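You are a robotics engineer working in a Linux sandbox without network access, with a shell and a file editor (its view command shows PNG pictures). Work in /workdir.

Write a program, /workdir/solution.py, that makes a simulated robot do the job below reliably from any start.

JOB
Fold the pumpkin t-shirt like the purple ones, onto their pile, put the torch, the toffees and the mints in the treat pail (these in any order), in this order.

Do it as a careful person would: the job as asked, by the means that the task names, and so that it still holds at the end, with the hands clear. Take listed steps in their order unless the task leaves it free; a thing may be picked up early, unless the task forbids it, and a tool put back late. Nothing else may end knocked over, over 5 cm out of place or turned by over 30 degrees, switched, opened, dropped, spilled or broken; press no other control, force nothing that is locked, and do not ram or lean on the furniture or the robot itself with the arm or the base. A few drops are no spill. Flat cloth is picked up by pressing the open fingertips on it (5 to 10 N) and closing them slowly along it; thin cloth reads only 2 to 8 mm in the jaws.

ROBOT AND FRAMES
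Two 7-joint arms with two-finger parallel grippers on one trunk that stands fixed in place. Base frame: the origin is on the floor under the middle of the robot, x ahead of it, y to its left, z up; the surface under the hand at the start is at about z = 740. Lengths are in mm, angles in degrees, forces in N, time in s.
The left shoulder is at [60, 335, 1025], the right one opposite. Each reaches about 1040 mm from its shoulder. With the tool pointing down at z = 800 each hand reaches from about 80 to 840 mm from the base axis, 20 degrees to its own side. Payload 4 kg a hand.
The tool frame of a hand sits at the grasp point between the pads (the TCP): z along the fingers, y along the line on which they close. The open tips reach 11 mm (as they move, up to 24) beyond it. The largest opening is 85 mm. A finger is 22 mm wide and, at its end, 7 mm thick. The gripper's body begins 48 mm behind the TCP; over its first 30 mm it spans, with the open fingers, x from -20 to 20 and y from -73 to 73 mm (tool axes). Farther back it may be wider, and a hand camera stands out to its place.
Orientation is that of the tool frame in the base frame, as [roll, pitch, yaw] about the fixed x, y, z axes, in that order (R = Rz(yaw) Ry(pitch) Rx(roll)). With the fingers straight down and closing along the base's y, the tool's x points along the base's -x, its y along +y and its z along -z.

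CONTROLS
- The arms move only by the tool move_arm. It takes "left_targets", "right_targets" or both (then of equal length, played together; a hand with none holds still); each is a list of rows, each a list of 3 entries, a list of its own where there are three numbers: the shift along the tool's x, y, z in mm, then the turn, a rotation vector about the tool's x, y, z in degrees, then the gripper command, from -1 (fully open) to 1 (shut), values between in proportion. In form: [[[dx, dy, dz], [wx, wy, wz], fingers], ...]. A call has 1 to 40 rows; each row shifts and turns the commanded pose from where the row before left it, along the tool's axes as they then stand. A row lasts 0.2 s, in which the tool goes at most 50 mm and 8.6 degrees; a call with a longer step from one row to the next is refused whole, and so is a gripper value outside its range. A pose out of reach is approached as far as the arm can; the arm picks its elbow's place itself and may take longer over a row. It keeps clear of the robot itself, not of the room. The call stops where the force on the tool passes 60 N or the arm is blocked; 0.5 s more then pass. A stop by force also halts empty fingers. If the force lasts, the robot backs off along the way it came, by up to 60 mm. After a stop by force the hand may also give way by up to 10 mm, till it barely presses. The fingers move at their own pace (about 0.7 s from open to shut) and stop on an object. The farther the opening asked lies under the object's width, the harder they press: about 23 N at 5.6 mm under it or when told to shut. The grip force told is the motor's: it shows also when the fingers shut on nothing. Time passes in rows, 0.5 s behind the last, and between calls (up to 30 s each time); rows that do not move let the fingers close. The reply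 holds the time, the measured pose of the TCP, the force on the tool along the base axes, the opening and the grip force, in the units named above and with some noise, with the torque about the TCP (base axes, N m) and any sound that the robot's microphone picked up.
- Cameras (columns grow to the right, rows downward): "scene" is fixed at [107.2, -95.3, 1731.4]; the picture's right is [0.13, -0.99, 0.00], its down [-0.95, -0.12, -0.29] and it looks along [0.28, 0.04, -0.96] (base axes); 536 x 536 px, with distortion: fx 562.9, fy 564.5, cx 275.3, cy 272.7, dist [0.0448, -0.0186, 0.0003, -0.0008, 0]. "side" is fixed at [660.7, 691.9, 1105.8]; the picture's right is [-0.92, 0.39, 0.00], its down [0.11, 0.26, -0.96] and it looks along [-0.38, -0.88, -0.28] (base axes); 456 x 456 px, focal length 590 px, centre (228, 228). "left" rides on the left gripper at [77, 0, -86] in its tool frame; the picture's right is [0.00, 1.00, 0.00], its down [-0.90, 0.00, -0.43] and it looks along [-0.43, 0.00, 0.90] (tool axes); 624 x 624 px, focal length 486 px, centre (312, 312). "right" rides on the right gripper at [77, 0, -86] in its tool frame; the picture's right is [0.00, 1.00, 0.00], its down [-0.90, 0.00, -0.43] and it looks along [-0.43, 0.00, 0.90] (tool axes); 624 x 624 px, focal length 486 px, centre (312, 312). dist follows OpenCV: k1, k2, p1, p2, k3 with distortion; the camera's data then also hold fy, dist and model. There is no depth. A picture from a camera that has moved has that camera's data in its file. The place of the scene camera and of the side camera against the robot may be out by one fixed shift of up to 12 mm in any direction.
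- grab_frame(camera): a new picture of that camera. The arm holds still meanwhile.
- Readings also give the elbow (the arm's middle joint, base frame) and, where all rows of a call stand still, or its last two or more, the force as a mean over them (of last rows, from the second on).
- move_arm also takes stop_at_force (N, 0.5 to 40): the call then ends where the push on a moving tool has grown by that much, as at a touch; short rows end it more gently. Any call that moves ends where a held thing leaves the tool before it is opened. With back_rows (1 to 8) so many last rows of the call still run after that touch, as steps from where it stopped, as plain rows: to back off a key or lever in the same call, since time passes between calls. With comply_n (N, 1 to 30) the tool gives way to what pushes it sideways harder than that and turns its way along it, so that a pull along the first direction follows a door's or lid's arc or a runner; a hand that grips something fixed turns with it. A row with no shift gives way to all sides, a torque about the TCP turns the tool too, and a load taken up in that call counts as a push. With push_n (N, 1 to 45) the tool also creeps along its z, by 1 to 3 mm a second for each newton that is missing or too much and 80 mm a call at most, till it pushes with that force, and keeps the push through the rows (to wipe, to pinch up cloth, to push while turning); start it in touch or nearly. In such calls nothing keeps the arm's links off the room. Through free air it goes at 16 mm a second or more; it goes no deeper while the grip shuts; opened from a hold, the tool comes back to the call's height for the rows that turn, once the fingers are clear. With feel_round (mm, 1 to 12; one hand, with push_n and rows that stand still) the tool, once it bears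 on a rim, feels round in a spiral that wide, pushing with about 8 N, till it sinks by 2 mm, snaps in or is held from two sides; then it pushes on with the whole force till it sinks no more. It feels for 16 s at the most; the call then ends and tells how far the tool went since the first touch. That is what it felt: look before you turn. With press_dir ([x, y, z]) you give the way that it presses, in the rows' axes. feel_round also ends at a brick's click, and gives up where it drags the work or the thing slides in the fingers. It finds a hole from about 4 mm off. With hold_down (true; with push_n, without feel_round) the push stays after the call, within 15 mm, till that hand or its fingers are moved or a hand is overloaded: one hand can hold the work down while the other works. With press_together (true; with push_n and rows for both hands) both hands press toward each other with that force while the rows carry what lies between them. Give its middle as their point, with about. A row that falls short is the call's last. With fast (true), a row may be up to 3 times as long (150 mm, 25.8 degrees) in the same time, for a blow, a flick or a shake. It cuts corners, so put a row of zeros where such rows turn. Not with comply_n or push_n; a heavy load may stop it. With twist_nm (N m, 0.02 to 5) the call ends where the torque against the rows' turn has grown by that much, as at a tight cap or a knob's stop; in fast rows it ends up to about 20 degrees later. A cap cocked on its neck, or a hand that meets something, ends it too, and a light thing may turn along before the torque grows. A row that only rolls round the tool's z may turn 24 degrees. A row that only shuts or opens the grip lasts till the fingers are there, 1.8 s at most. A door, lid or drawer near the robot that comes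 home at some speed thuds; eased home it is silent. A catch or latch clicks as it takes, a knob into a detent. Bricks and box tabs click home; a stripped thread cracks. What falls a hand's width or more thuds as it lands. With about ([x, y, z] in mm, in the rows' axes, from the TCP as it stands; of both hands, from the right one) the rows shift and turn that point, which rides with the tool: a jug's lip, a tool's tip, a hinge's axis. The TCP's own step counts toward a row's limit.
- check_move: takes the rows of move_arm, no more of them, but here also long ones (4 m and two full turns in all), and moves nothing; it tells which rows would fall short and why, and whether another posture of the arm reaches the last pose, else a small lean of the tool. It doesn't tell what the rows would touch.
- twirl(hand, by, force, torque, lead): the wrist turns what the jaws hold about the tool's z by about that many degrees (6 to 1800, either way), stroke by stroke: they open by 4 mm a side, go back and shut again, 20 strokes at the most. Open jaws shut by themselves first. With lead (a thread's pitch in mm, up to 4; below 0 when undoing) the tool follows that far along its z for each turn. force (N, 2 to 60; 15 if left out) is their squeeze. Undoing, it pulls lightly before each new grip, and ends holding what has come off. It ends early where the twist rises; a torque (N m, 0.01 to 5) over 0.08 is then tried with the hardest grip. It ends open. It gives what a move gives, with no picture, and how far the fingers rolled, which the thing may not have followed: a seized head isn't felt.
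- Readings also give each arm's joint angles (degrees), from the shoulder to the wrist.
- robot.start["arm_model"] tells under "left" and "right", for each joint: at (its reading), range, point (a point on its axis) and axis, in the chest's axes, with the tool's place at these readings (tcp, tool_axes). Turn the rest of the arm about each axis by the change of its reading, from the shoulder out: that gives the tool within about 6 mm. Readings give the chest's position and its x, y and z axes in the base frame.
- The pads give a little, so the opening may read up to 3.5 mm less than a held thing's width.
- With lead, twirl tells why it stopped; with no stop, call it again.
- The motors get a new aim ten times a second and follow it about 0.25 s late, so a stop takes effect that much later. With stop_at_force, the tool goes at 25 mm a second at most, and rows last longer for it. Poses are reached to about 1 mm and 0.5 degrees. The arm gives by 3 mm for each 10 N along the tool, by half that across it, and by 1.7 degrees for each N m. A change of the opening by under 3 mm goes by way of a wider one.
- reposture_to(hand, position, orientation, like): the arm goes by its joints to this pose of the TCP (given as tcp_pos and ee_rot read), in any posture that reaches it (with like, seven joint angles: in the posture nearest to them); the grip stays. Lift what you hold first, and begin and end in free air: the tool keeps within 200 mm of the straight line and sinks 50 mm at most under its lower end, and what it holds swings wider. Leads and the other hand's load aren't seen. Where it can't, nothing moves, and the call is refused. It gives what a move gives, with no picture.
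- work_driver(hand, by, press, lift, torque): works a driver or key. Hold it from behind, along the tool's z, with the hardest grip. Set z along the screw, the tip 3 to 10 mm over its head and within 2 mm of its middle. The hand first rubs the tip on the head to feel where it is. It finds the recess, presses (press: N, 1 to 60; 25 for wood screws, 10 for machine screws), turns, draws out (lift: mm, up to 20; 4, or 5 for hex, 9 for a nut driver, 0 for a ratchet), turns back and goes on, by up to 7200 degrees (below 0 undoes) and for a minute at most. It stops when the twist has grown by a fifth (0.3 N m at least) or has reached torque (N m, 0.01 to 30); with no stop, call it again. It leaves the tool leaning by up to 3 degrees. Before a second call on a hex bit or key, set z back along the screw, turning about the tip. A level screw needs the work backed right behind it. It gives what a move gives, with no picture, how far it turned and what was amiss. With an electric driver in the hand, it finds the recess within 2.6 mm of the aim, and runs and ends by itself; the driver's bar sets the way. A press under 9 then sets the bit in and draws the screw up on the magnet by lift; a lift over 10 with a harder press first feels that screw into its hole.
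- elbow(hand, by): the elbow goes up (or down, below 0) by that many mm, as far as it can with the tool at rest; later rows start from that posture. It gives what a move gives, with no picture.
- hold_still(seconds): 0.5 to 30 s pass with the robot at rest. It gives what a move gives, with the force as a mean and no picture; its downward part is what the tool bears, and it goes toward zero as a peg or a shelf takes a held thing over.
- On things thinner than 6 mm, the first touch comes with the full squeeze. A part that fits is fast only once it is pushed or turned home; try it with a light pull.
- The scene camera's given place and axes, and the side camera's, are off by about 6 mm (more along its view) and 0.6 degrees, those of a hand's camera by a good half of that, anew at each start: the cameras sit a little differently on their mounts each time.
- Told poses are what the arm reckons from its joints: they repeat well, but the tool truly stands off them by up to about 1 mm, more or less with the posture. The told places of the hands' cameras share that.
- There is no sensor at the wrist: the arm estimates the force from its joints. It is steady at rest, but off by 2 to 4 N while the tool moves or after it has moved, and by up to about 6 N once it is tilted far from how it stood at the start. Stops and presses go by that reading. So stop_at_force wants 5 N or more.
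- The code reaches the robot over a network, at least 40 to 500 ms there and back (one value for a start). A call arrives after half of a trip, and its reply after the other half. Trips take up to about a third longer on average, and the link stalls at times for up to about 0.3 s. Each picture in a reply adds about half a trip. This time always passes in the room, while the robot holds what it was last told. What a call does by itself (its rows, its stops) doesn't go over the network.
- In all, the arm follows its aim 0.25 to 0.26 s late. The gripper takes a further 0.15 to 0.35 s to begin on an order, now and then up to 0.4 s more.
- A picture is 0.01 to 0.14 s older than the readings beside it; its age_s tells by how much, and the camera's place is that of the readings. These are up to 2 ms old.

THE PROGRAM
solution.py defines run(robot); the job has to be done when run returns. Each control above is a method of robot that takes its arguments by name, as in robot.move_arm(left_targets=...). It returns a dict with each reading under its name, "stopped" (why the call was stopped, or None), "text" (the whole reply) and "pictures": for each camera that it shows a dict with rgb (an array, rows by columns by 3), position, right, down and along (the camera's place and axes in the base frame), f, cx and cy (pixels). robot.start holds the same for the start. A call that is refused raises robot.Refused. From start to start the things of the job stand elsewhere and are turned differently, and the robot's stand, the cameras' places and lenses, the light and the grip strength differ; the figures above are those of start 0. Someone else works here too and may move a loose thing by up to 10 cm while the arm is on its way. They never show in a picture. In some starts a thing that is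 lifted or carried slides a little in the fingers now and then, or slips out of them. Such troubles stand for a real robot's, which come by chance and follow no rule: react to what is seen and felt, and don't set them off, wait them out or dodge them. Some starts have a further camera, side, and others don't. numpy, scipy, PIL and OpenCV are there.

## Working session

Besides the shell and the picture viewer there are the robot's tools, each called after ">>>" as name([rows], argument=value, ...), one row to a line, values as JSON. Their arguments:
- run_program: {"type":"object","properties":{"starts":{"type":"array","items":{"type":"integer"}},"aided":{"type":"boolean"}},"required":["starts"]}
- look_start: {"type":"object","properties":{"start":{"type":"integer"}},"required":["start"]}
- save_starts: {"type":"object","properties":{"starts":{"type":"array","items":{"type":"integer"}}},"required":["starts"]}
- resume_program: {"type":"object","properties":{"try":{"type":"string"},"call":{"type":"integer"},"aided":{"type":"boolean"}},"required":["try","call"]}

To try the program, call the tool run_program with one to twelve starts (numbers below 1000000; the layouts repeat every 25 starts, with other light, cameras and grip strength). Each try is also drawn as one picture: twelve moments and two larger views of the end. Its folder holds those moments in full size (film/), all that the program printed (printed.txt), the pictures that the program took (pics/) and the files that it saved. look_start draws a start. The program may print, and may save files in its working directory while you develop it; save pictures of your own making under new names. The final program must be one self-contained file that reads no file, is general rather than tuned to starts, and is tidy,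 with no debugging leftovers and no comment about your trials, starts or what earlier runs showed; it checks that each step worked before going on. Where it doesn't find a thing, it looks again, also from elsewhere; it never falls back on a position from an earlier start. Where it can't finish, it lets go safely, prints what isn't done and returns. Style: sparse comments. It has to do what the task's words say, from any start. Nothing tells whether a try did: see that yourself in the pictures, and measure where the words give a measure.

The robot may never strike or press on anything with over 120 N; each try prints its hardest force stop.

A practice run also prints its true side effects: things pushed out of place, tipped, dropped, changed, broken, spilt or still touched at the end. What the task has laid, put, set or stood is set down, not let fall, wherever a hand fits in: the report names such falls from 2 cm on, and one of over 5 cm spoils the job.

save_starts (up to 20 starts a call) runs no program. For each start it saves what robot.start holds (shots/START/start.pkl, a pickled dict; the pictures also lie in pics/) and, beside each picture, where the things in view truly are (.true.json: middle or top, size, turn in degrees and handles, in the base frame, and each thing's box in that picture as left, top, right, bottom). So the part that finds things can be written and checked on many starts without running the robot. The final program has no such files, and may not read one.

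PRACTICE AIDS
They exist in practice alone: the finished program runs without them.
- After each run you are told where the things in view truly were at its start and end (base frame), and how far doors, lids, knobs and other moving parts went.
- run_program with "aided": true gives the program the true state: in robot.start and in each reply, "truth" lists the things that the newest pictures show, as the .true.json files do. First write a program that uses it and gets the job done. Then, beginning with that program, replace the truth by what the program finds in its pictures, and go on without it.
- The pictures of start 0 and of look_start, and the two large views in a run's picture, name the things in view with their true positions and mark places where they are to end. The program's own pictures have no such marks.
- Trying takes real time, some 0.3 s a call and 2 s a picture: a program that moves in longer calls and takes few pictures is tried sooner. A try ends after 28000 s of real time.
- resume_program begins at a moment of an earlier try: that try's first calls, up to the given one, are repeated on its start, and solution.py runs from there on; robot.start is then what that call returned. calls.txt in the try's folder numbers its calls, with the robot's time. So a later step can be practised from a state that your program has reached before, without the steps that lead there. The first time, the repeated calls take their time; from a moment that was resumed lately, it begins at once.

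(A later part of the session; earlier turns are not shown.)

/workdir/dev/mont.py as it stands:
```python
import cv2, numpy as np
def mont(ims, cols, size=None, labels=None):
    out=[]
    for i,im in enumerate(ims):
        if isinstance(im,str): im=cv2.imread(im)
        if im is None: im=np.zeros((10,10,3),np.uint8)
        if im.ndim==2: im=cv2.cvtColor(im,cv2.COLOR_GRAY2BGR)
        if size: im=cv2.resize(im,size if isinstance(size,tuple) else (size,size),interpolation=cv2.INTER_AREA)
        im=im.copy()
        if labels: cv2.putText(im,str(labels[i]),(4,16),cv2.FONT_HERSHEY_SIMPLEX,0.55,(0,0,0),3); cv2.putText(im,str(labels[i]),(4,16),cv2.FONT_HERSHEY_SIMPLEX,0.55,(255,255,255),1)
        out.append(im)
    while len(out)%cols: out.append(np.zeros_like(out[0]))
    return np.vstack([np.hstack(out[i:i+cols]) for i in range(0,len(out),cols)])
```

View /workdir/viz/m.png

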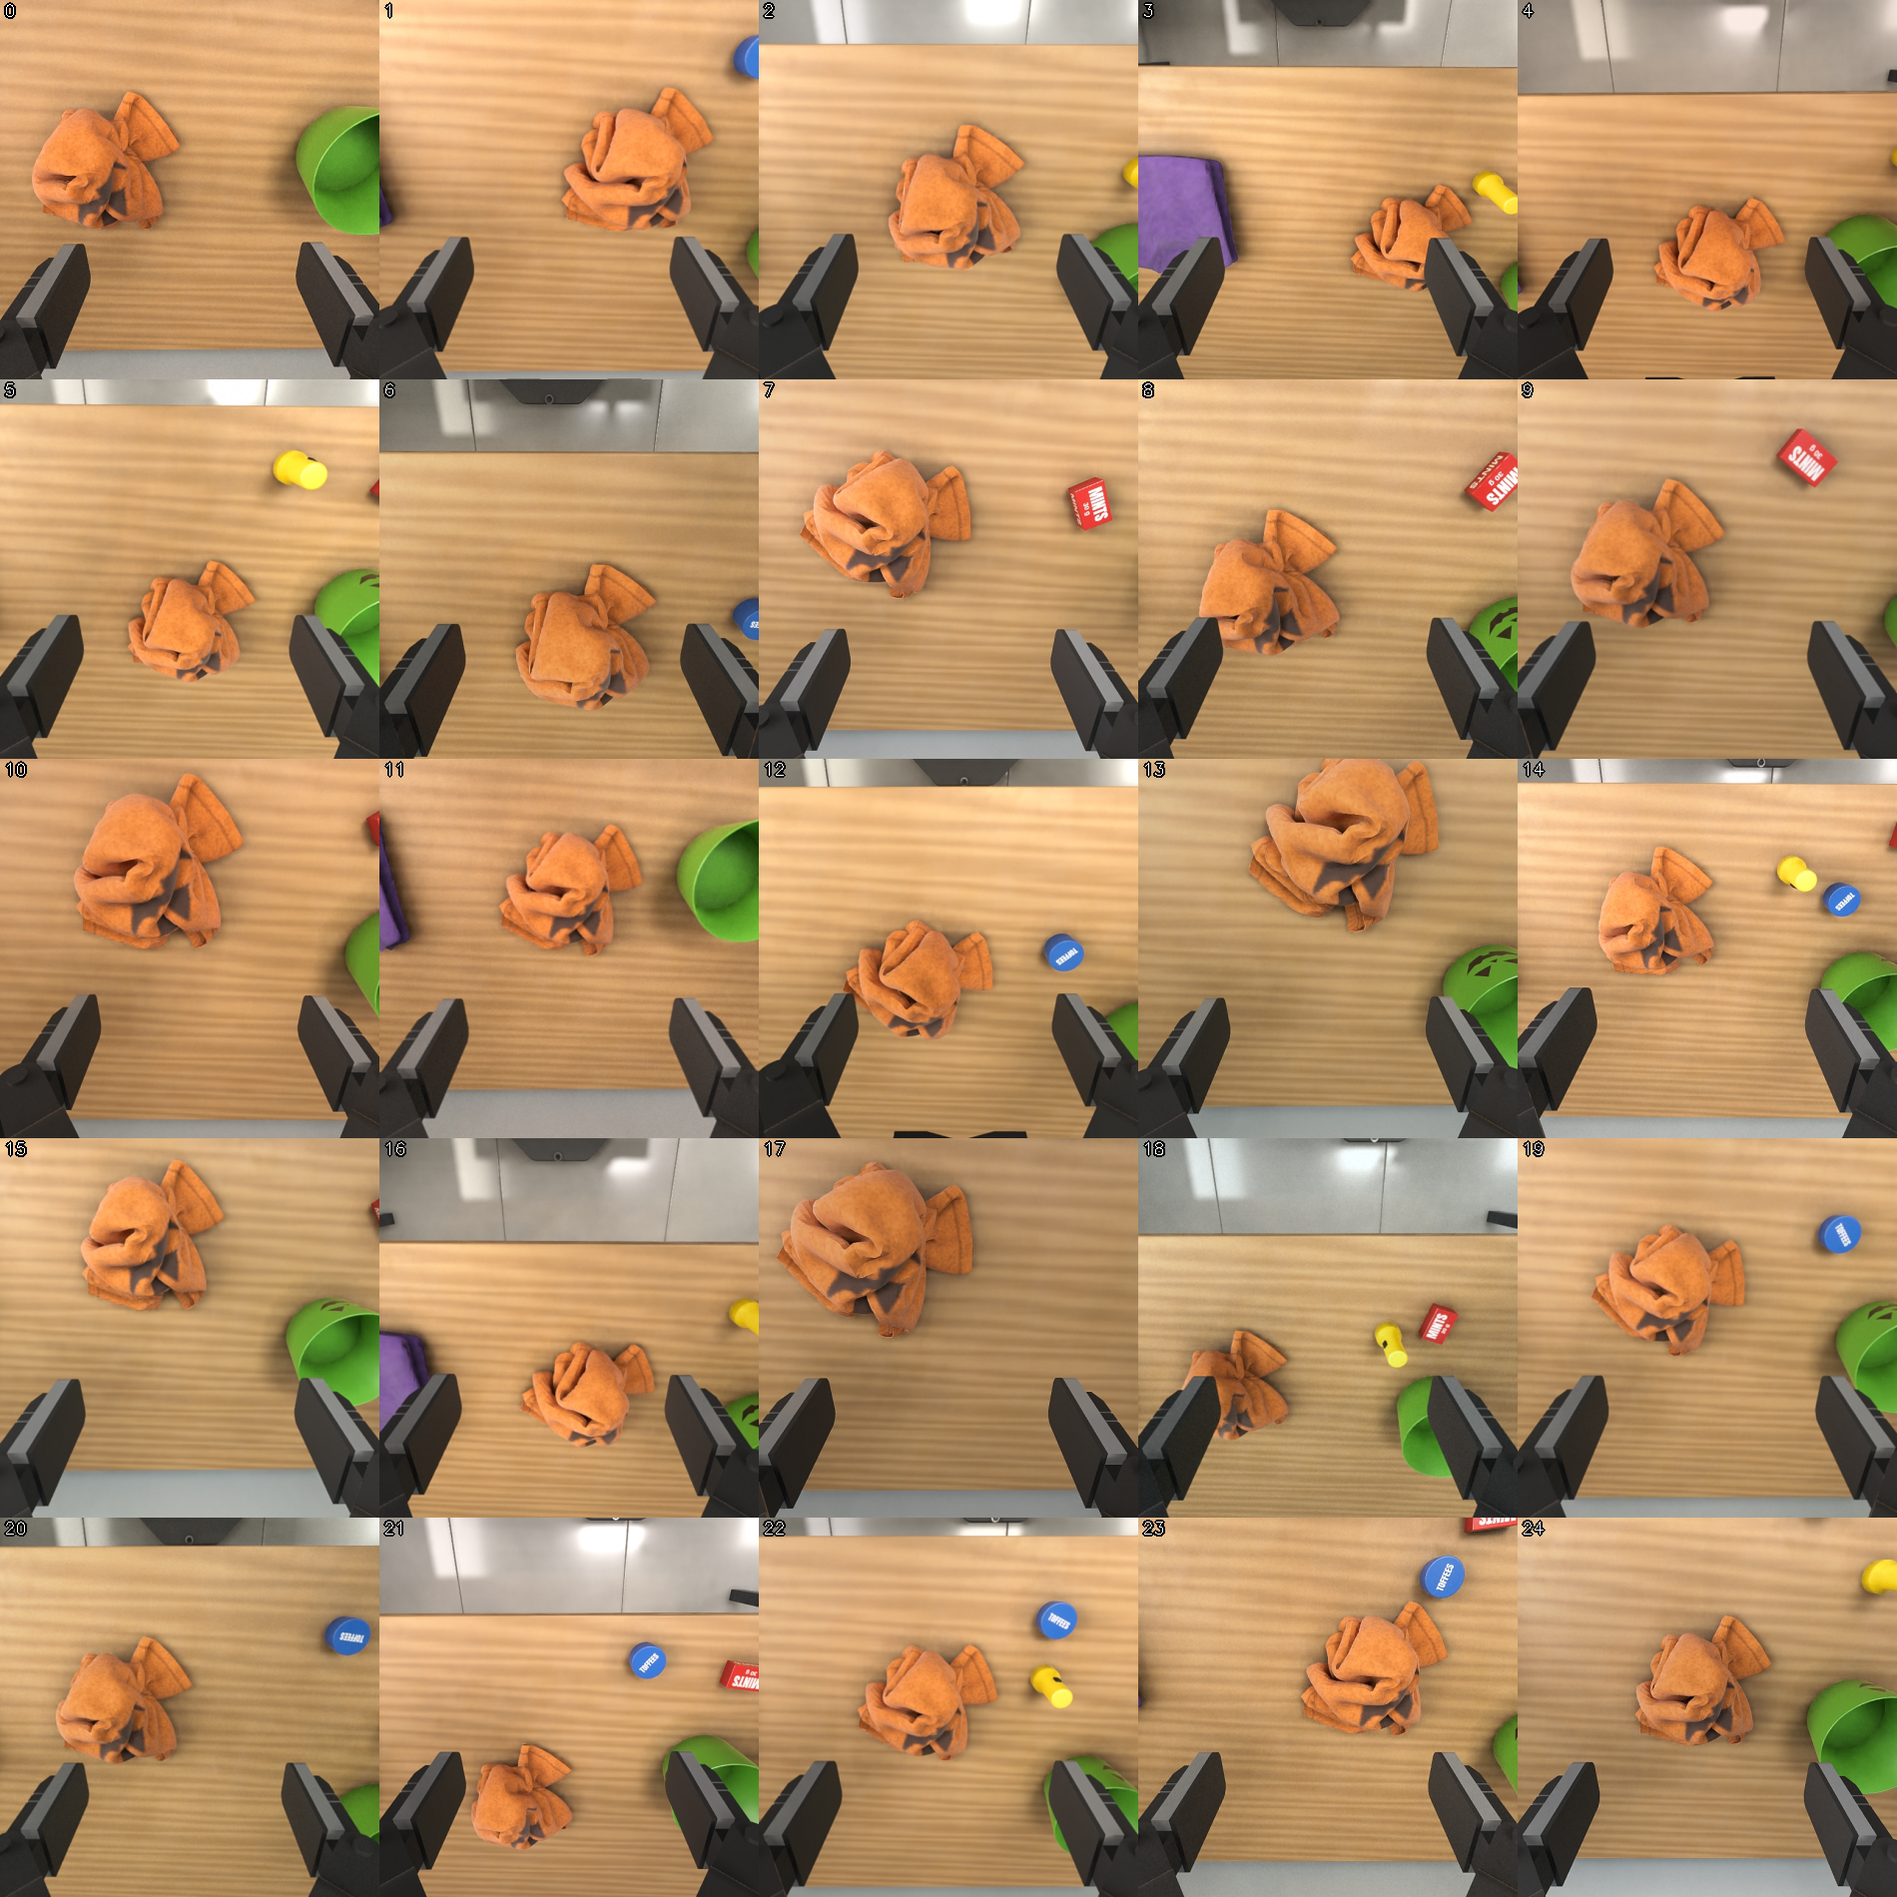

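```bash
cd /workdir; python3 -c "
import json,pickle,numpy as np,glob
names=set()
for f in glob.glob('shots/*/pics/*.true.json'):
    for t in json.load(open(f))['things']: names.add((t['name'],tuple(t.keys())))
for n in names: print(n)
print(open('shots/18/pics/000_scene.true.json').read())
for i in range(25):
    d=pickle.load(open(f'shots/{i}/start.pkl','rb'))
    print(i,d['left_tcp_pos'],d['right_tcp_pos'],d['right_ee_rot'],d['pictures']['right']['f'],d['pictures']['scene']['position'], d['pictures'].get('side',{}).get('position'))
"

```

```text
('torch', ('name', 'centre', 'size', 'yaw', 'tilt', 'foot_top_z', 'box'))
('pumpkin t-shirt', ('name', 'centre', 'corners', 'top_z', 'own_corners', 'lies_open', 'neck'))
('torch', ('name', 'centre', 'size', 'yaw', 'tilt', 'foot_top_z'))
('toffees', ('name', 'centre', 'size', 'yaw', 'tilt', 'foot_top_z', 'box'))
('treat pail', ('name', 'centre', 'size', 'yaw', 'tilt', 'foot_top_z', 'box'))
('toffees', ('name', 'centre', 'size', 'yaw', 'tilt', 'foot_top_z'))
('mints', ('name', 'centre', 'size', 'yaw', 'tilt', 'foot_top_z', 'box'))
('treat pail', ('name', 'centre', 'size', 'yaw', 'tilt', 'foot_top_z'))
('mints', ('name', 'centre', 'size', 'yaw', 'tilt', 'foot_top_z'))
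('pumpkin t-shirt', ('name', 'centre', 'corners', 'top_z', 'own_corners', 'lies_open', 'neck', 'box'))
('treat pail', ('name', 'top', 'size', 'yaw'))
{"time_s": 0.0, "things": [{"name": "pumpkin t-shirt", "centre": [681.0, -328.0, 775.0], "corners": [[608.0, -381.0, 742.0], [768.0, -405.0, 751.0], [760.0, -246.0, 741.0], [607.0, -240.0, 742.0]], "top_z": 858.0, "own_corners": [[639.0, -348.0, 743.0], [680.0, -341.0, 741.0], [748.0, -381.0, 741.0], [629.0, -238.0, 741.0]], "lies_open": 0.21, "neck": [727.0, -297.0, 747.0], "box": [90, 355, 198, 478]}, {"name": "torch", "centre": [575.0, -60.0, 782.0], "size": [40.0, 40.0, 85.0], "yaw": -26.0, "tilt": 0, "foot_top_z": [740.0, 825.0], "box": [230, 296, 251, 316]}, {"name": "treat pail", "top": [721.0, 33.0, 744.0], "size": [89.0, 89.0], "yaw": -126.0}, {"name": "toffees", "centre": [670.0, 298.0, 755.0], "size": [48.0, 48.0, 30.0], "yaw": 96.0, "tilt": 0, "foot_top_z": [740.0, 770.0], "box": [409, 257, 437, 282]}, {"name": "mints", "centre": [554.0, 16.0, 752.0], "size": [55.0, 36.0, 24.0], "yaw": 162.0, "tilt": 0, "foot_top_z": [740.0, 764.0], "box": [259, 264, 281, 295]}]}
0 [417.6, 191.9, 1090.2] [496.4, -221.2, 1055.6] [-180.0, 0.0, -180.0] 486.1 [ 107.2  -95.3 1731.4] [ 660.7  691.9 1105.8]
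1 [420.9, 185.1, 1096.3] [495.2, -224.4, 1042.2] [180.0, 0.1, -180.0] 486.1 [ 546.4 -114.  1694.7] [  29.8 1020.7 1290.9]
2 [476.9, 260.9, 1085.2] [499.3, -214.2, 1021.0] [180.0, -0.1, -179.9] 486.1 [ 523.3 -235.5 1696.1] [ 343.9 -702.8 1219.3]
3 [498.6, 563.7, 1022.0] [375.5, 22.7, 1098.9] [179.9, -0.1, 179.9] 486.1 [ 489.   220.6 1757.9] [ 268.9 1097.6 1264.9]
4 [484.4, 245.7, 1053.9] [445.5, -113.4, 1049.7] [-180.0, 0.0, -180.0] 486.1 [ 444.7  -40.1 1725.8] [ 140.3 -622.9 1155.2]
5 [455.1, 68.3, 1071.7] [519.7, -417.1, 1052.5] [-180.0, 0.1, -180.0] 486.1 [ 714.7  114.1 1704.7] [ 862.   557.7 1219. ]
6 [462.1, 593.8, 1015.6] [372.7, 53.3, 995.8] [-180.0, 0.0, -180.0] 486.1 [ 753.8  381.4 1726. ] [ 856.9 -427.1 1264.8]
7 [422.7, 182.7, 1109.7] [516.2, -170.0, 1044.1] [-180.0, 0.0, 180.0] 486.1 [ 262.2 -150.2 1683.3] [ 137.9  699.5 1103.1]
8 [438.8, 320.9, 1112.4] [374.2, -37.2, 1020.1] [179.9, 0.0, 180.0] 486.1 [ 518.5 -170.9 2004.1] [ 483.2  844.3 1077.8]
9 [488.5, 237.9, 1023.4] [519.4, -162.6, 1026.9] [180.0, 0.1, 179.9] 486.1 [ 420.6   79.7 1720.8] [ 906.3 -560.7 1240.4]
10 [435.3, 150.1, 1108.9] [497.0, -219.9, 1022.7] [180.0, 0.0, -180.0] 486.1 [ 166.1 -142.1 1704. ] [ 831.5  882.4 1392.8]
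11 [375.8, 10.6, 1041.5] [432.3, -382.3, 1105.9] [179.9, 0.0, -180.0] 486.1 [ 598.2 -167.3 1640.2] [ 693.4  823.9 1292.1]
12 [392.9, 239.3, 1125.3] [373.7, -48.6, 1040.7] [179.9, 0.0, 180.0] 486.1 [ 543.9 -284.1 2050.5] [ -85.5  676.3 1168.1]
13 [443.8, 315.6, 1075.2] [528.5, -127.2, 1027.2] [180.0, 0.0, -180.0] 486.1 [ 223.8   69.  1711.3] [ 314.5 -671.7 1188.3]
14 [434.5, 149.4, 1059.6] [422.1, -182.2, 1117.1] [-180.0, 0.0, -180.0] 486.1 [ 609.5 -295.9 2025.9] [ 490.9  677.1 1191.1]
15 [500.9, 321.2, 1049.3] [448.4, -102.0, 1099.7] [-180.0, 0.0, -180.0] 486.1 [ 220.5  -81.6 1713.4] [ 811.4 -544.7 1143.6]
16 [404.3, 447.1, 1124.9] [374.8, 31.2, 1062.9] [180.0, -0.1, 179.9] 486.1 [ 582.   302.2 1718.6] [ 753.8 1008.3 1089.6]
17 [497.9, 217.2, 1019.6] [490.8, -233.4, 1019.0] [180.0, 0.1, 180.0] 486.1 [ 147.2   65.4 1719.2] [ 127.1 -756.1 1231.7]
18 [428.6, 166.6, 1103.0] [430.4, -161.0, 1092.3] [180.0, 0.0, -179.9] 486.1 [ 632.1  -16.6 1750.4] [ 835.1 1058.2 1335.8]
19 [499.9, 214.2, 1059.2] [419.3, -189.2, 1086.4] [-180.0, 0.1, -179.9] 486.1 [ 636.   115.1 1665.3] [ 229.7  733.4 1137.8]
20 [426.0, 433.2, 1103.5] [376.4, -4.4, 1063.2] [179.9, 0.1, 180.0] 486.1 [ 722.4  -38.4 1682.8] [ 623.6  922.5 1092.3]
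21 [499.8, 213.4, 1047.8] [431.8, -157.8, 1080.6] [179.9, 0.0, 180.0] 486.1 [ 709.4  -10.2 1731. ] [ 261.8 -736.1 1230.8]
22 [523.0, 146.5, 1030.4] [432.4, -157.6, 1088.8] [179.9, 0.0, 179.9] 486.1 [ 500.4 -115.  1718.8] [ 206.2  701.4 1168. ]
23 [458.7, 292.2, 1045.0] [433.4, -154.2, 1077.1] [179.9, 0.0, 179.9] 486.1 [  99.2  225.5 1680.3] [ 431.3 -629.  1245.7]
24 [478.7, 257.4, 1042.5] [443.8, -119.8, 1079.9] [180.0, 0.0, -180.0] 486.1 [ 282.4  111.7 1718. ] [ 413.6  809.4 1071.5]
```

>>> look_start(start=23)

```text
clock: 0.0
left_tcp_pos: [458.7, 292.2, 1045.0]
left_ee_rot: [-180.0, 0.0, 180.0]
left_wrist_force: [0.0, 0.0, 0.0]
left_ft_torque: [0.0, 0.0, 0.0]
left_finger_gap: 85.1
left_grasp_force: 0.0
left_joint angles: [-42.7, 31.8, -77.9, 89.9, 31.2, 83.7, 143.1]
left_elbow: [211.8, 484.9, 1386.0]
right_tcp_pos: [433.4, -154.2, 1077.1]
right_ee_rot: [179.9, 0.0, 179.9]
right_wrist_force: [0.0, 0.0, 0.0]
right_ft_torque: [0.0, 0.0, 0.0]
right_finger_gap: 85.1
right_grasp_force: 0.0
right_joint angles: [-5.2, 18.6, -42.3, 83.5, 12.4, 82.6, 142.7]
right_elbow: [189.0, -349.3, 1425.0]
chest position: [0.1, 0.0, 1024.9]
chest axes: [[1.0, 0.0, 0.0], [0.0, 1.0, 0.0], [0.0, 0.0, 1.0]]
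pictures: runs/004_start23/pics/000_scene.png, runs/004_start23/pics/000_right.png, runs/004_start23/pics/000_left.png, runs/004_start23/pics/000_side.png
```

```bash
cd /workdir; cat > dev/ortho.py <<'E'
import cv2, numpy as np
def project(p, P):
    P=np.asarray(P,float); d=P-np.asarray(p['position'])
    z=d@np.asarray(p['along']); x=d@np.asarray(p['right'])/z; y=d@np.asarray(p['down'])/z
    if p.get('dist') is not None:
        k1,k2,p1,p2,k3=p['dist']; r2=x*x+y*y; g=1+k1*r2+k2*r2**2+k3*r2**3
        x,y=x*g+2*p1*x*y+p2*(r2+2*x*x), y*g+p1*(r2+2*y*y)+2*p2*x*y
    u=p['f']*x+p['cx']; v=p.get('fy',p['f'])*y+p['cy']
    u=np.where(z>0,u,-1e4)
    return np.stack([u,v],-1)
def ortho(p, x0,x1,y0,y1,z=740,res=1.0):
    xs=np.arange(x1,x0,-res); ys=np.arange(y1,y0,-res)
    X,Y=np.meshgrid(xs,ys,indexing='ij')
    uv=project(p,np.stack([X,Y,np.full_like(X,z)],-1)).astype(np.float32)
    return cv2.remap(p['rgb'],uv[...,0],uv[...,1],cv2.INTER_LINEAR)
E
python3 -c "
import sys,pickle; sys.path.insert(0,'dev')
from mont import *; from ortho import *
ims=[]
for i in range(25):
    d=pickle.load(open(f'shots/{i}/start.pkl','rb'))
    o=None
    for c in ['side','scene']:
        a=ortho(d['pictures'][c],0,1200,-1200,1000,res=4.5)
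        o=a if o is None else np.where(a.sum(-1,keepdims=True)>0,a,o)
    o=o[...,::-1].copy()
    for y in range(-1000,1001,500): cv2.line(o,(int((1000-y)/4.5),0),(int((1000-y)/4.5),400),(255,255,255),1)
    for x in range(500,1001,500): cv2.line(o,(0,int((1200-x)/4.5)),(600,int((1200-x)/4.5)),(255,255,255),1)
    ims.append(o)
cv2.imwrite('viz/m.png',mont(ims,4,None,list(range(25))))"
```

```text
(no output)
```

View /workdir/viz/m.png

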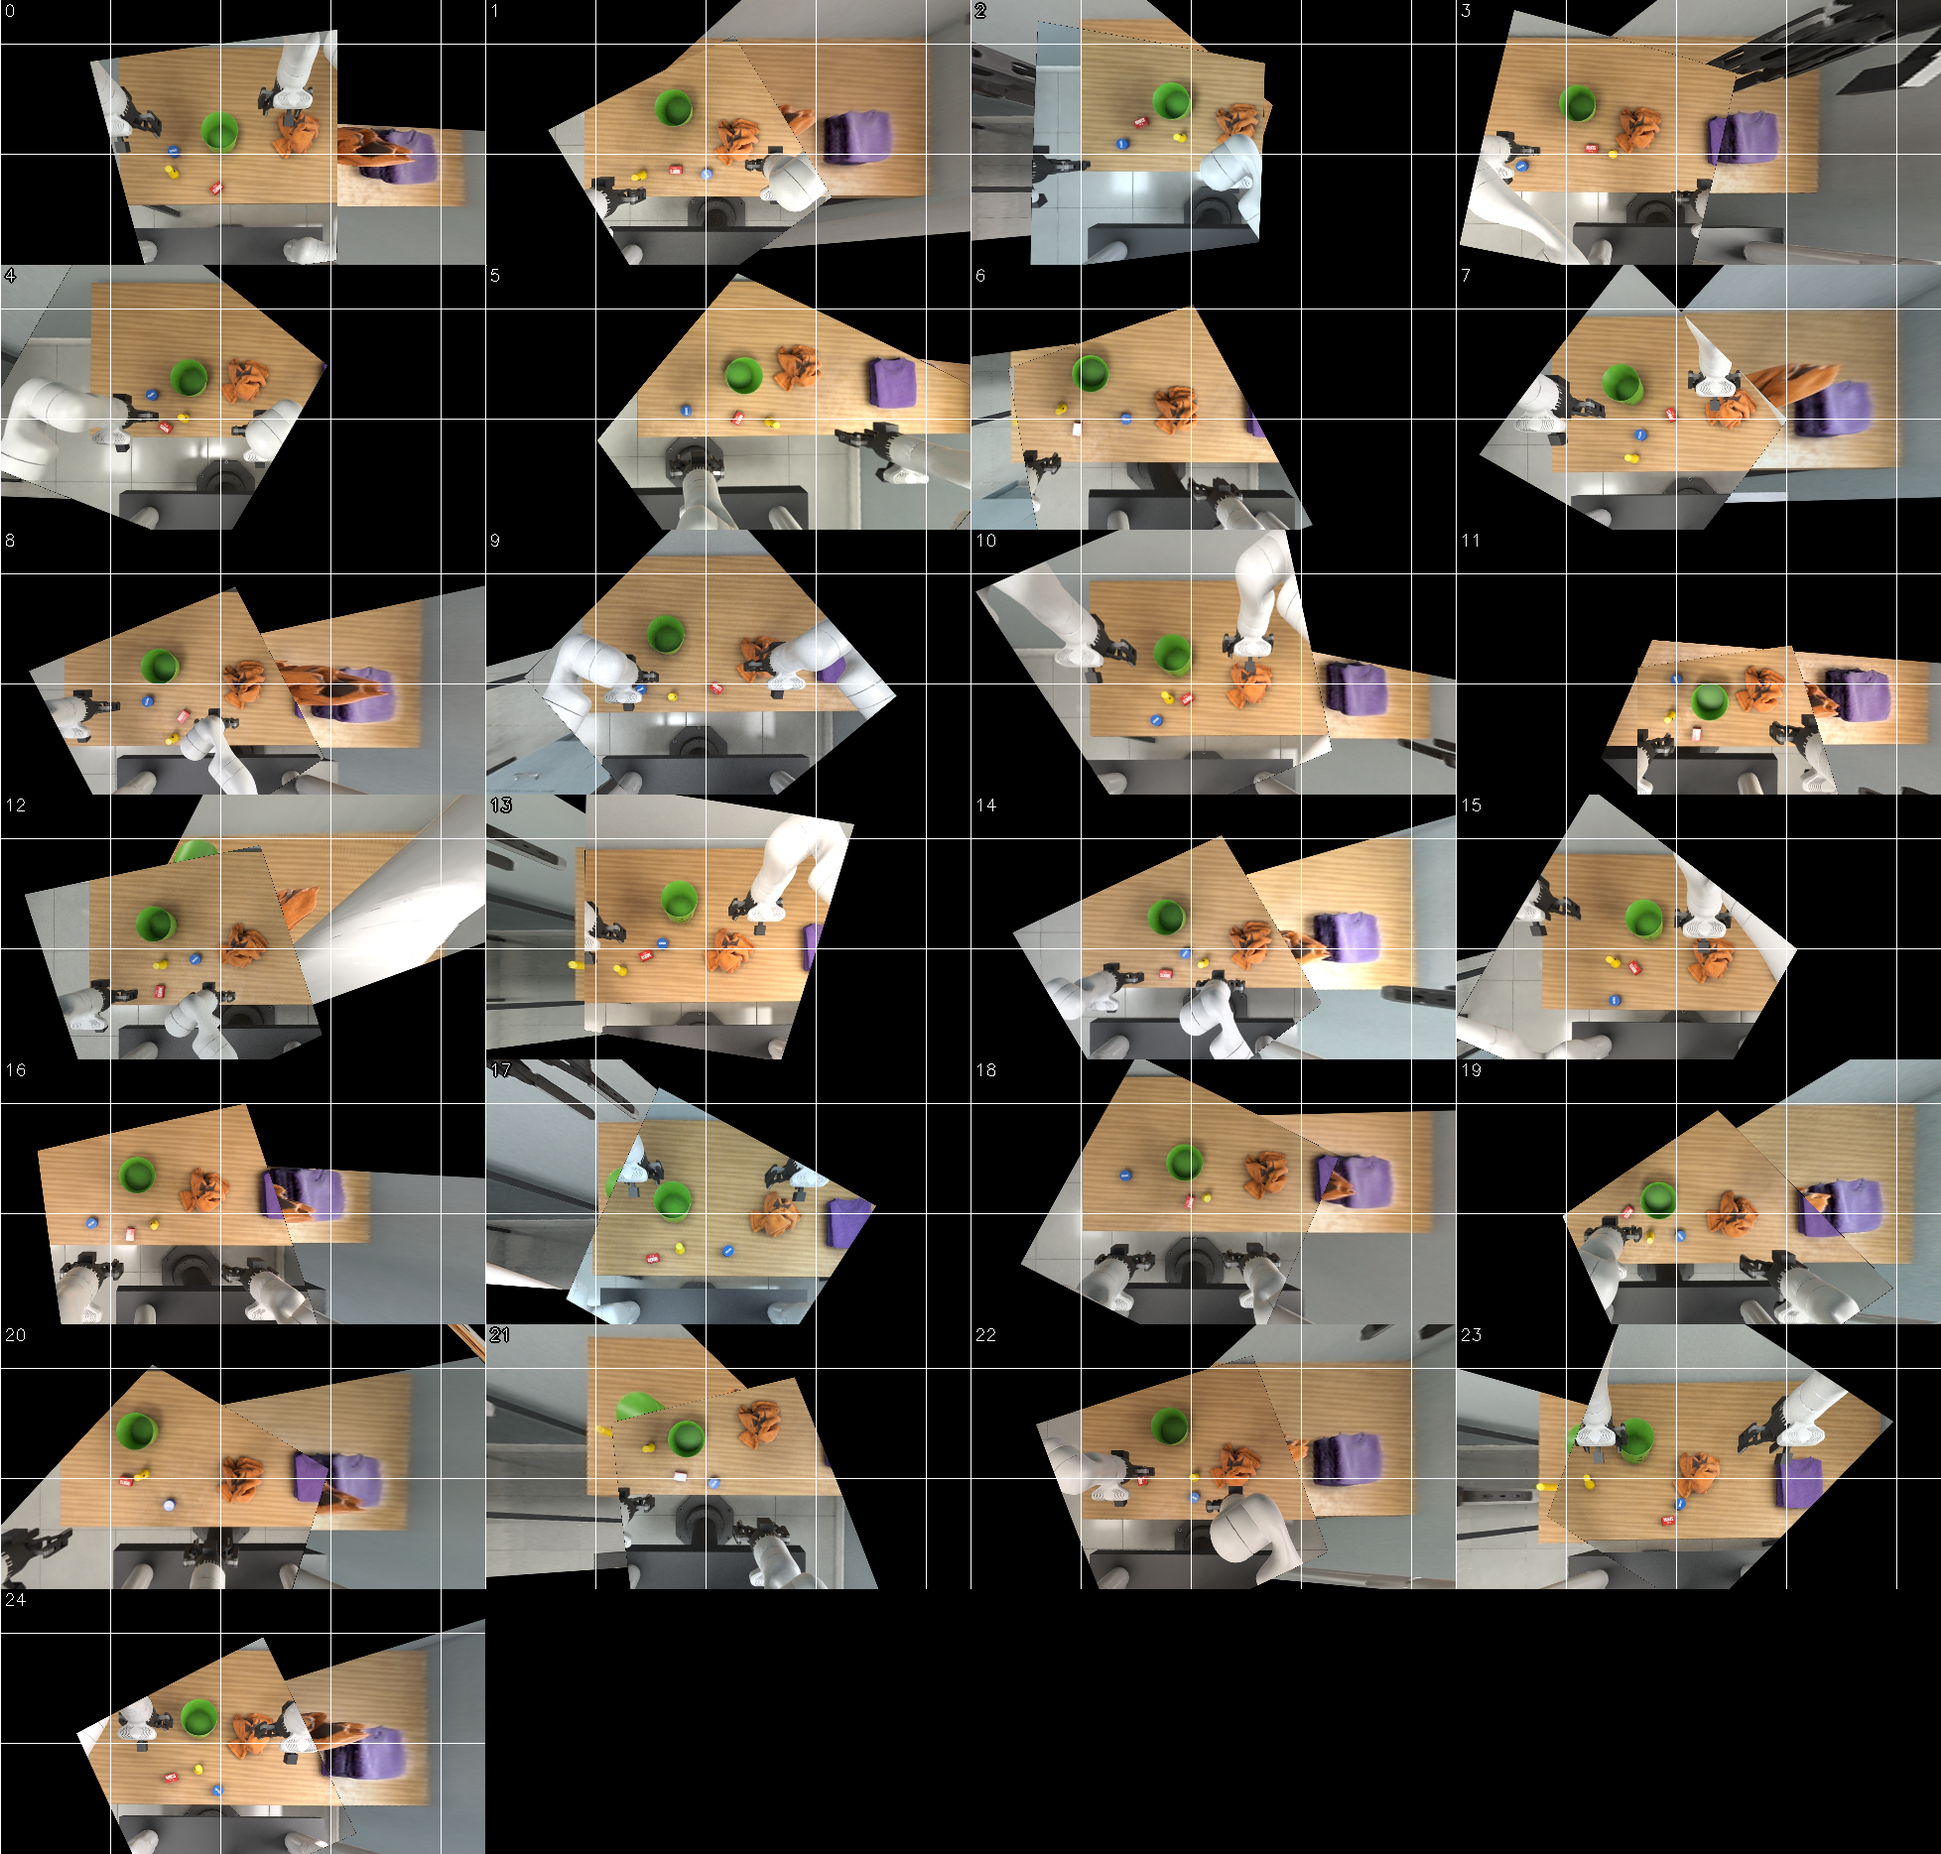

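View /workdir/runs/004_start23/pics/000_scene.png

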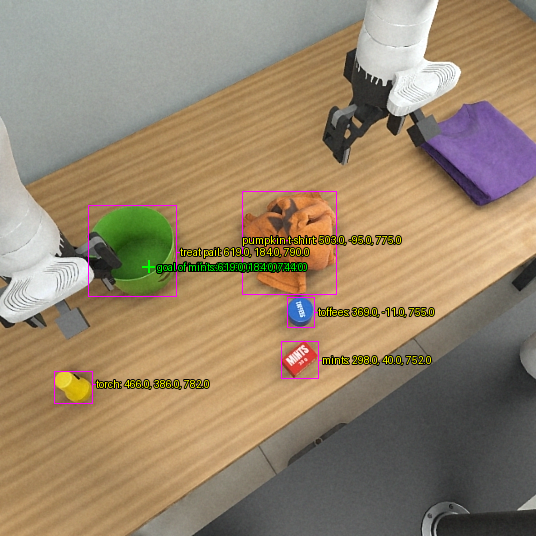

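```bash
cd /workdir; cat > dev/lib0.py <<'E'
import math, time, pickle, json
import cv2
import numpy as np
from scipy.spatial.transform import Rotation as Rot

HANDS = ("left", "right")

def down(yaw=0.0, tilt=0.0, lean=0.0):
    """Fingers down; yaw 0 has the camera on the robot's side."""
    return (Rot.from_euler("z", yaw, degrees=True) * Rot.from_euler("y", 180, degrees=True)
            * Rot.from_euler("y", tilt, degrees=True) * Rot.from_euler("x", lean, degrees=True))

class Bot:
    def __init__(self, robot):
        self.r = robot
        self.s = robot.start
        self.grip = {h: (-1.0 if self.s[h + "_finger_gap"] > 80 else 1.0 if self.s[h + "_finger_gap"] < 15 else 1 - self.s[h + "_finger_gap"] / 42.5) for h in HANDS}
        self.n = 0
        self.t0 = time.time()
    def pos(self, h): return np.array(self.s[h + "_tcp_pos"], float)
    def rot(self, h): return Rot.from_euler("xyz", self.s[h + "_ee_rot"], degrees=True)
    def gap(self, h): return self.s[h + "_finger_gap"]
    def force(self, h): return np.array(self.s[h + "_wrist_force"], float)
    def log(self, tag=""):
        s = self.s
        print(f"[{s['clock']:.1f} {time.time()-self.t0:.0f}s] {tag}", *[f"{h[0]}:{s[h+'_tcp_pos']} {s[h+'_ee_rot']} F{s[h+'_wrist_force']} g{s[h+'_finger_gap']}" for h in HANDS], s.get("stopped"), flush=True)
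    def play(self, paths, **kw):
        """paths: hand -> list of (pos, rot, grip), one per row."""
        n = max(len(p) for p in paths.values())
        rows = {}
        for h, path in paths.items():
            path = list(path) + [path[-1]] * (n - len(path))
            p, R, out = self.pos(h), self.rot(h), []
            for q, Q, g in path:
                out.append([R.inv().apply(np.asarray(q) - p).tolist(), (R.inv() * Q).as_rotvec(degrees=True).tolist(), float(g)])
                p, R = np.asarray(q, float), Q
            rows[h] = out
            self.grip[h] = path[-1][2]
        for i in range(0, n, 40):
            self.s = self.r.move_arm(**{h + "_targets": r[i:i + 40] for h, r in rows.items()}, **kw)
            if self.s["stopped"]:
                break
        return self.s["stopped"]
    def plan(self, goals, step=45.0, turn=8.0, start=None):
        """goals: hand -> (pos, rot or None, grip or None)."""
        n, ends = 1, {}
        for h, g in goals.items():
            g = tuple(g) + (None,) * (3 - len(g))
            p, R, gr = start[h] if start else (self.pos(h), self.rot(h), self.grip[h])
            q = p if g[0] is None else np.asarray(g[0], float)
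            Q = R if g[1] is None else g[1]
            w = (R.inv() * Q).as_rotvec()
            n = max(n, math.ceil(np.linalg.norm(q - p) / step), math.ceil(np.degrees(np.linalg.norm(w)) / turn))
            ends[h] = (p, R, q, w, gr if g[2] is None else g[2])
        return {h: [(p + (q - p) * k / n, R * Rot.from_rotvec(w * k / n), g) for k in range(1, n + 1)] for h, (p, R, q, w, g) in ends.items()}
    def go(self, *legs, step=45.0, turn=8.0, **kw):
        hands = {h for leg in legs for h in leg if h in HANDS}
        cur = {h: (self.pos(h), self.rot(h), self.grip[h]) for h in hands}
        paths = {h: [] for h in hands}
        for leg in legs:
            part = self.plan({h: leg.get(h, (None,)) for h in hands}, leg.get("step", step), leg.get("turn", turn), cur)
            for h in hands:
                paths[h] += part[h] + [part[h][-1]] * leg.get("wait", 0)
                cur[h] = part[h][-1]
        return self.play(paths, **kw)
    def look(self, cam, name=None):
        s = self.r.grab_frame(camera=cam)
        p = s["pictures"][cam]
        self.n += 1
        with open(f"v{self.n:02d}_{name or ''}_{cam}.pkl", "wb") as f:
            pickle.dump({"pic": p, "s": {k: v for k, v in s.items() if k != "pictures"}}, f)
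        return p
    def truth(self, name):
        for t in self.s.get("truth") or []:
            if t["name"] == name and "centre" in t:
                return t
E
cat > dev/e1.py <<'E'
def run(robot):
    b = Bot(robot)
    c = np.array(b.truth("pumpkin t-shirt")["centre"])
    print(b.s["truth"])
    b.go({"left": ([300, 450, 1100],)})
    b.log(); print(b.s["text"]); print(list(b.s["pictures"]))
    for dy, z in ((-420, 1000), (-420, 900), (0, 950)):
        b.go({"right": ([c[0] + 30, c[1] + dy, z], down(0, 25.5))})
        b.log()
        b.look("right")
    for yaw in (-60, 60, 120):
        R = down(yaw, 10)
        b.go({"right": (np.array([c[0], c[1], 760]) - R.apply([0, 0, 150]), R)})
        b.log()
        b.look("right")
    print(b.s["text"])
E
cat dev/lib0.py dev/e1.py > solution.py
```

```text
(no output)
```

>>> run_program(starts=[1], aided=true)

```text
start 1: the program ran to its end; ended at 20 s after 13 calls; force stops 0; side effects: none; picture: runs/005_start1/film.png
truly, at the start (base frame, mm): pumpkin t-shirt middle [569.0, -141.0, 775.0], its own corners (two of the hem, then the upper outer ends) [[525.0, -155.0, 743.0], [566.0, -154.0, 741.0], [628.0, -203.0, 741.0], [530.0, -44.0, 741.0]], the middle of its top edge [618.0, -117.0, 747.0], 21% lying open; torch middle [417.0, 285.0, 782.0], turned -63.0 degrees; treat pail top [701.0, 123.0, 744.0], turned -81.0 degrees; toffees middle [424.0, -3.0, 755.0], turned 31.0 degrees; mints middle [440.0, 135.0, 752.0], turned 91.0 degrees; treat pail middle [701.0, 123.0, 790.0], turned -81.0 degrees
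truly, at the end (base frame, mm): pumpkin t-shirt middle [569.0, -141.0, 775.0], its own corners (two of the hem, then the upper outer ends) [[525.0, -155.0, 743.0], [566.0, -154.0, 741.0], [628.0, -203.0, 741.0], [530.0, -44.0, 741.0]], the middle of its top edge [618.0, -117.0, 747.0], 21% lying open; torch middle [417.0, 285.0, 782.0], turned -63.0 degrees; treat pail top [701.0, 123.0, 744.0], turned -81.0 degrees; toffees middle [424.0, -3.0, 755.0], turned 31.0 degrees; mints middle [440.0, 135.0, 752.0], turned 91.0 degrees; treat pail middle [701.0, 123.0, 790.0], turned -81.0 degrees
.11, -0.02, 0.13]
left_finger_gap: 85.1
left_grasp_force: 0.1
left_joint angles: [-92.0, 42.1, -122.1, 101.0, 35.5, 101.9, 150.2]
left_elbow: [34.9, 607.9, 1339.9]
right_tcp_pos: [495.0, -224.6, 1042.2]
right_ee_rot: [180.0, 0.0, -180.0]
right_wrist_force: [0.3, 0.3, 1.2]
right_ft_torque: [-0.09, 0.13, -0.03]
right_finger_gap: 85.1
right_grasp_force: 0.1
right_joint angles: [-23.8, 31.8, -63.0, 81.8, 28.3, 83.3, 141.1]
right_elbow: [255.0, -426.1, 1385.1]
left joints allow a turn about the tool's z of: [40.0, -360.0]
chest position: [0.0, -0.2, 1024.8]
chest axes: [[1.0, 0.0001, 0.0], [-0.0001, 1.0, 0.0], [0.0, 0.0, 1.0]]
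[]
[6.3 7s]  l:[299.6, 449.8, 1100.3] [-180.0, 0.0, -180.0] F[-1.0, 2.3, 0.1] g85.1 r:[573.4, -482.0, 1009.1] [180.0, -19.3, 179.9] F[0.1, 0.0, 2.9] g85.1 None
[7.4 11s]  l:[299.5, 449.9, 1100.3] [-180.0, 0.0, -180.0] F[-0.7, 1.6, 0.6] g85.1 r:[576.6, -494.3, 990.5] [-179.8, -19.7, 179.8] F[0.5, -2.0, 2.0] g85.1 None
[11.2 16s]  l:[299.5, 449.8, 1100.3] [-180.0, 0.0, -180.0] F[0.3, 1.5, -0.7] g85.1 r:[599.0, -152.5, 952.1] [179.8, -24.6, 179.6] F[-0.2, -0.5, 2.5] g85.1 None
[13.7 21s]  l:[299.6, 449.8, 1100.3] [-180.0, 0.0, -180.0] F[0.6, 0.9, 0.2] g85.1 r:[581.9, -163.2, 907.3] [179.7, -10.4, 120.1] F[0.8, 0.3, 1.7] g85.1 None
[18.2 28s]  l:[299.6, 449.8, 1100.3] [-180.0, 0.0, -180.0] F[0.9, 1.4, 0.7] g85.1 r:[581.8, -119.9, 907.9] [-179.8, -10.0, -121.9] F[-0.5, -0.6, 1.8] g85.1 None
[19.2 31s]  l:[299.6, 449.8, 1100.3] [-180.0, 0.0, -180.0] F[0.5, 1.3, 0.3] g85.1 r:[580.6, -119.4, 907.6] [-179.7, -10.1, -121.9] F[-1.7, 0.2, 1.4] g85.1 None
clock: 19.2
left_tcp_pos: [299.6, 449.8, 1100.3]
left_ee_rot: [-180.0, 0.0, -180.0]
left_wrist_force: [0.5, 1.3, 0.3]
left_ft_torque: [0.01, 0.06, -0.17]
left_finger_gap: 85.1
left_grasp_force: 0.0
left_joint angles: [-91.8, 42.0, -122.0, 100.9, 35.5, 102.0, 150.1]
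left_elbow: [36.0, 607.1, 1340.9]
right_tcp_pos: [580.6, -119.4, 907.6]
right_ee_rot: [-179.7, -10.1, -121.9]
right_wrist_force: [-1.7, 0.2, 1.4]
right_ft_torque: [-0.14, -0.19, 0.12]
right_finger_gap: 85.1
right_grasp_force: 0.1
right_joint angles: [0.7, 78.7, -103.5, 60.1, 86.1, 117.3, 175.2]
right_elbow: [472.1, -338.0, 1113.0]
right hand out of reach, approached as far as the arm can: row 1 (row 1: joint 6, 7 at its end (1 is at the shoulder); short by 2.0 mm and 7.0 degrees)
right joints allow a turn about the tool's z of: [360.0, 0.0]
chest position: [0.0, -0.2, 1024.8]
chest axes: [[1.0, 0.0, 0.0], [0.0, 1.0, 0.0], [0.0, 0.0, 1.0]]
```

```bash
cd /workdir; ls -R runs/005_start1 | head -50; cat runs/005_start1/calls.txt | cut -c1-200; head -c 2500 runs/005_start1/printed.txt; python3 -c "
import sys,glob; sys.path.insert(0,'dev')
from mont import *
cv2.imwrite('viz/m.png',mont(sorted(glob.glob('runs/005_start1/pics/*right.png'))[-6:],3))"
```

```text
runs/005_start1:
calls.txt
film
film.png
pics
printed.txt
solution.py
v01__right.pkl
v02__right.pkl
v03__right.pkl
v04__right.pkl
v05__right.pkl
v06__right.pkl

runs/005_start1/film:
00_0s.png
01_0s.png
02_6s.png
03_6s.png
04_6s.png
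05_11s.png
06_11s.png
07_18s.png
08_18s.png
09_18s.png
10_20s.png
11_20s.png

runs/005_start1/pics:
000_left.json
000_left.png
000_right.json
000_right.png
000_scene.json
000_scene.png
000_side.json
000_side.png
004_right.json
004_right.png
006_right.json
006_right.png
008_right.json
008_right.png
011_right.json
011_right.png
014_right.json
014_right.png
016_right.json
016_right.png
1 4.1 s move_arm
2 6.3 s move_arm
3 6.5 s grab_frame
4 7.4 s move_arm
5 7.5 s grab_frame
6 11.2 s move_arm
7 11.4 s grab_frame
8 13.7 s move_arm
9 13.8 s grab_frame
10 18.2 s move_arm
11 18.3 s grab_frame
12 19.2 s move_arm
13 19.4 s grab_frame
[{'name': 'pumpkin t-shirt', 'centre': [569.0, -141.0, 775.0], 'corners': [[489.0, -183.0, 742.0], [644.0, -230.0, 751.0], [659.0, -71.0, 741.0], [502.0, -48.0, 745.0]], 'top_z': 858.0, 'own_corners': [[525.0, -155.0, 743.0], [566.0, -154.0, 741.0], [628.0, -203.0, 741.0], [530.0, -44.0, 741.0]], 'lies_open': 0.21, 'neck': [618.0, -117.0, 747.0]}, {'name': 'torch', 'centre': [417.0, 285.0, 782.0], 'size': [40.0, 40.0, 85.0], 'yaw': -63.0, 'tilt': 0, 'foot_top_z': [740.0, 825.0]}, {'name': 'treat pail', 'top': [701.0, 123.0, 744.0], 'size': [89.0, 89.0], 'yaw': -81.0}, {'name': 'toffees', 'centre': [424.0, -3.0, 755.0], 'size': [48.0, 48.0, 30.0], 'yaw': 31.0, 'tilt': 0, 'foot_top_z': [740.0, 770.0]}, {'name': 'mints', 'centre': [440.0, 135.0, 752.0], 'size': [55.0, 36.0, 24.0], 'yaw': 91.0, 'tilt': 0, 'foot_top_z': [740.0, 764.0]}, {'name': 'treat pail', 'centre': [701.0, 123.0, 790.0], 'size': [150.0, 146.0, 100.0], 'yaw': -81.0, 'tilt': 0, 'foot_top_z': [740.0, 840.0]}]
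[4.1 5s]  l:[299.2, 450.2, 1100.3] [-179.9, 0.1, -180.0] F[0.0, 0.8, -0.1] g85.1 r:[495.0, -224.6, 1042.2] [180.0, 0.0, -180.0] F[0.3, 0.3, 1.2] g85.1 None
clock: 4.1
left_tcp_pos: [299.2, 450.2, 1100.3]
left_ee_rot: [-179.9, 0.1, -180.0]
left_wrist_force: [0.0, 0.8, -0.1]
left_ft_torque: [-0.11, -0.02, 0.13]
left_finger_gap: 85.1
left_grasp_force: 0.1
left_joint angles: [-92.0, 42.1, -122.1, 101.0, 35.5, 101.9, 150.2]
left_elbow: [34.9, 607.9, 1339.9]
right_tcp_pos: [495.0, -224.6, 1042.2]
right_ee_rot: [180.0, 0.0, -180.0]
right_wrist_force: [0.3, 0.3, 1.2]
right_ft_torque: [-0.09, 0.13, -0.03]
right_finger_gap: 85.1
right_grasp_force: 0.1
right_joint angles: [-23.8, 31.8, -63.0, 81.8, 28.3, 83.3, 141.1]
right_elbow: [255.0, -426.1, 1385.1]
left joints allow a turn about the tool's z of: [40.0, -360.0]
chest position: [0.0, -0.2, 1024.8]
chest axes: [[1.0, 0.0001, 0.0], [-0.0001, 1.0, 0.0], [0.0, 0.0, 1.0]]
[]
[6.3 7s]  l:[299.6, 449.8, 1100.3] [-180.0, 0.0, -180.0] F[-1.0, 2.3, 0.1] g85.1 r:[573.4, -482.0, 1009.1] [180.0, -19.3, 179.9] F[0.1, 0.0, 2.9] g85.1 None
[7.4 11s]  l:[299.5, 449.9, 1100.3] [-180.0, 0.0, -180.0] F[-0.7, 1.6, 0.6] g85.1 r:[576.6, -494.3, 990.5] [-179.8, -19.7, 179.8] F[0.5, -2.0, 2.0] g85.1 None
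[11.2 16s]  l:[299.5, 449.8, 1100.3] [-180.0, 0.0, -180.0] F[0.3, 1.5, -0.7] g85.1 r:[599.0, -152.5, 952.1] [179.8, -24.6, 179.6] F[-0.2, -0.5, 2.5] g85.1 None
[13.7 21s]  l:[299.6, 449.8, 1100.3] [-180.0, 0.0, -180.0] F[0.6, 0.9, 0.2] g85.1 r:[581.9, -163.2, 907.3] [179
```

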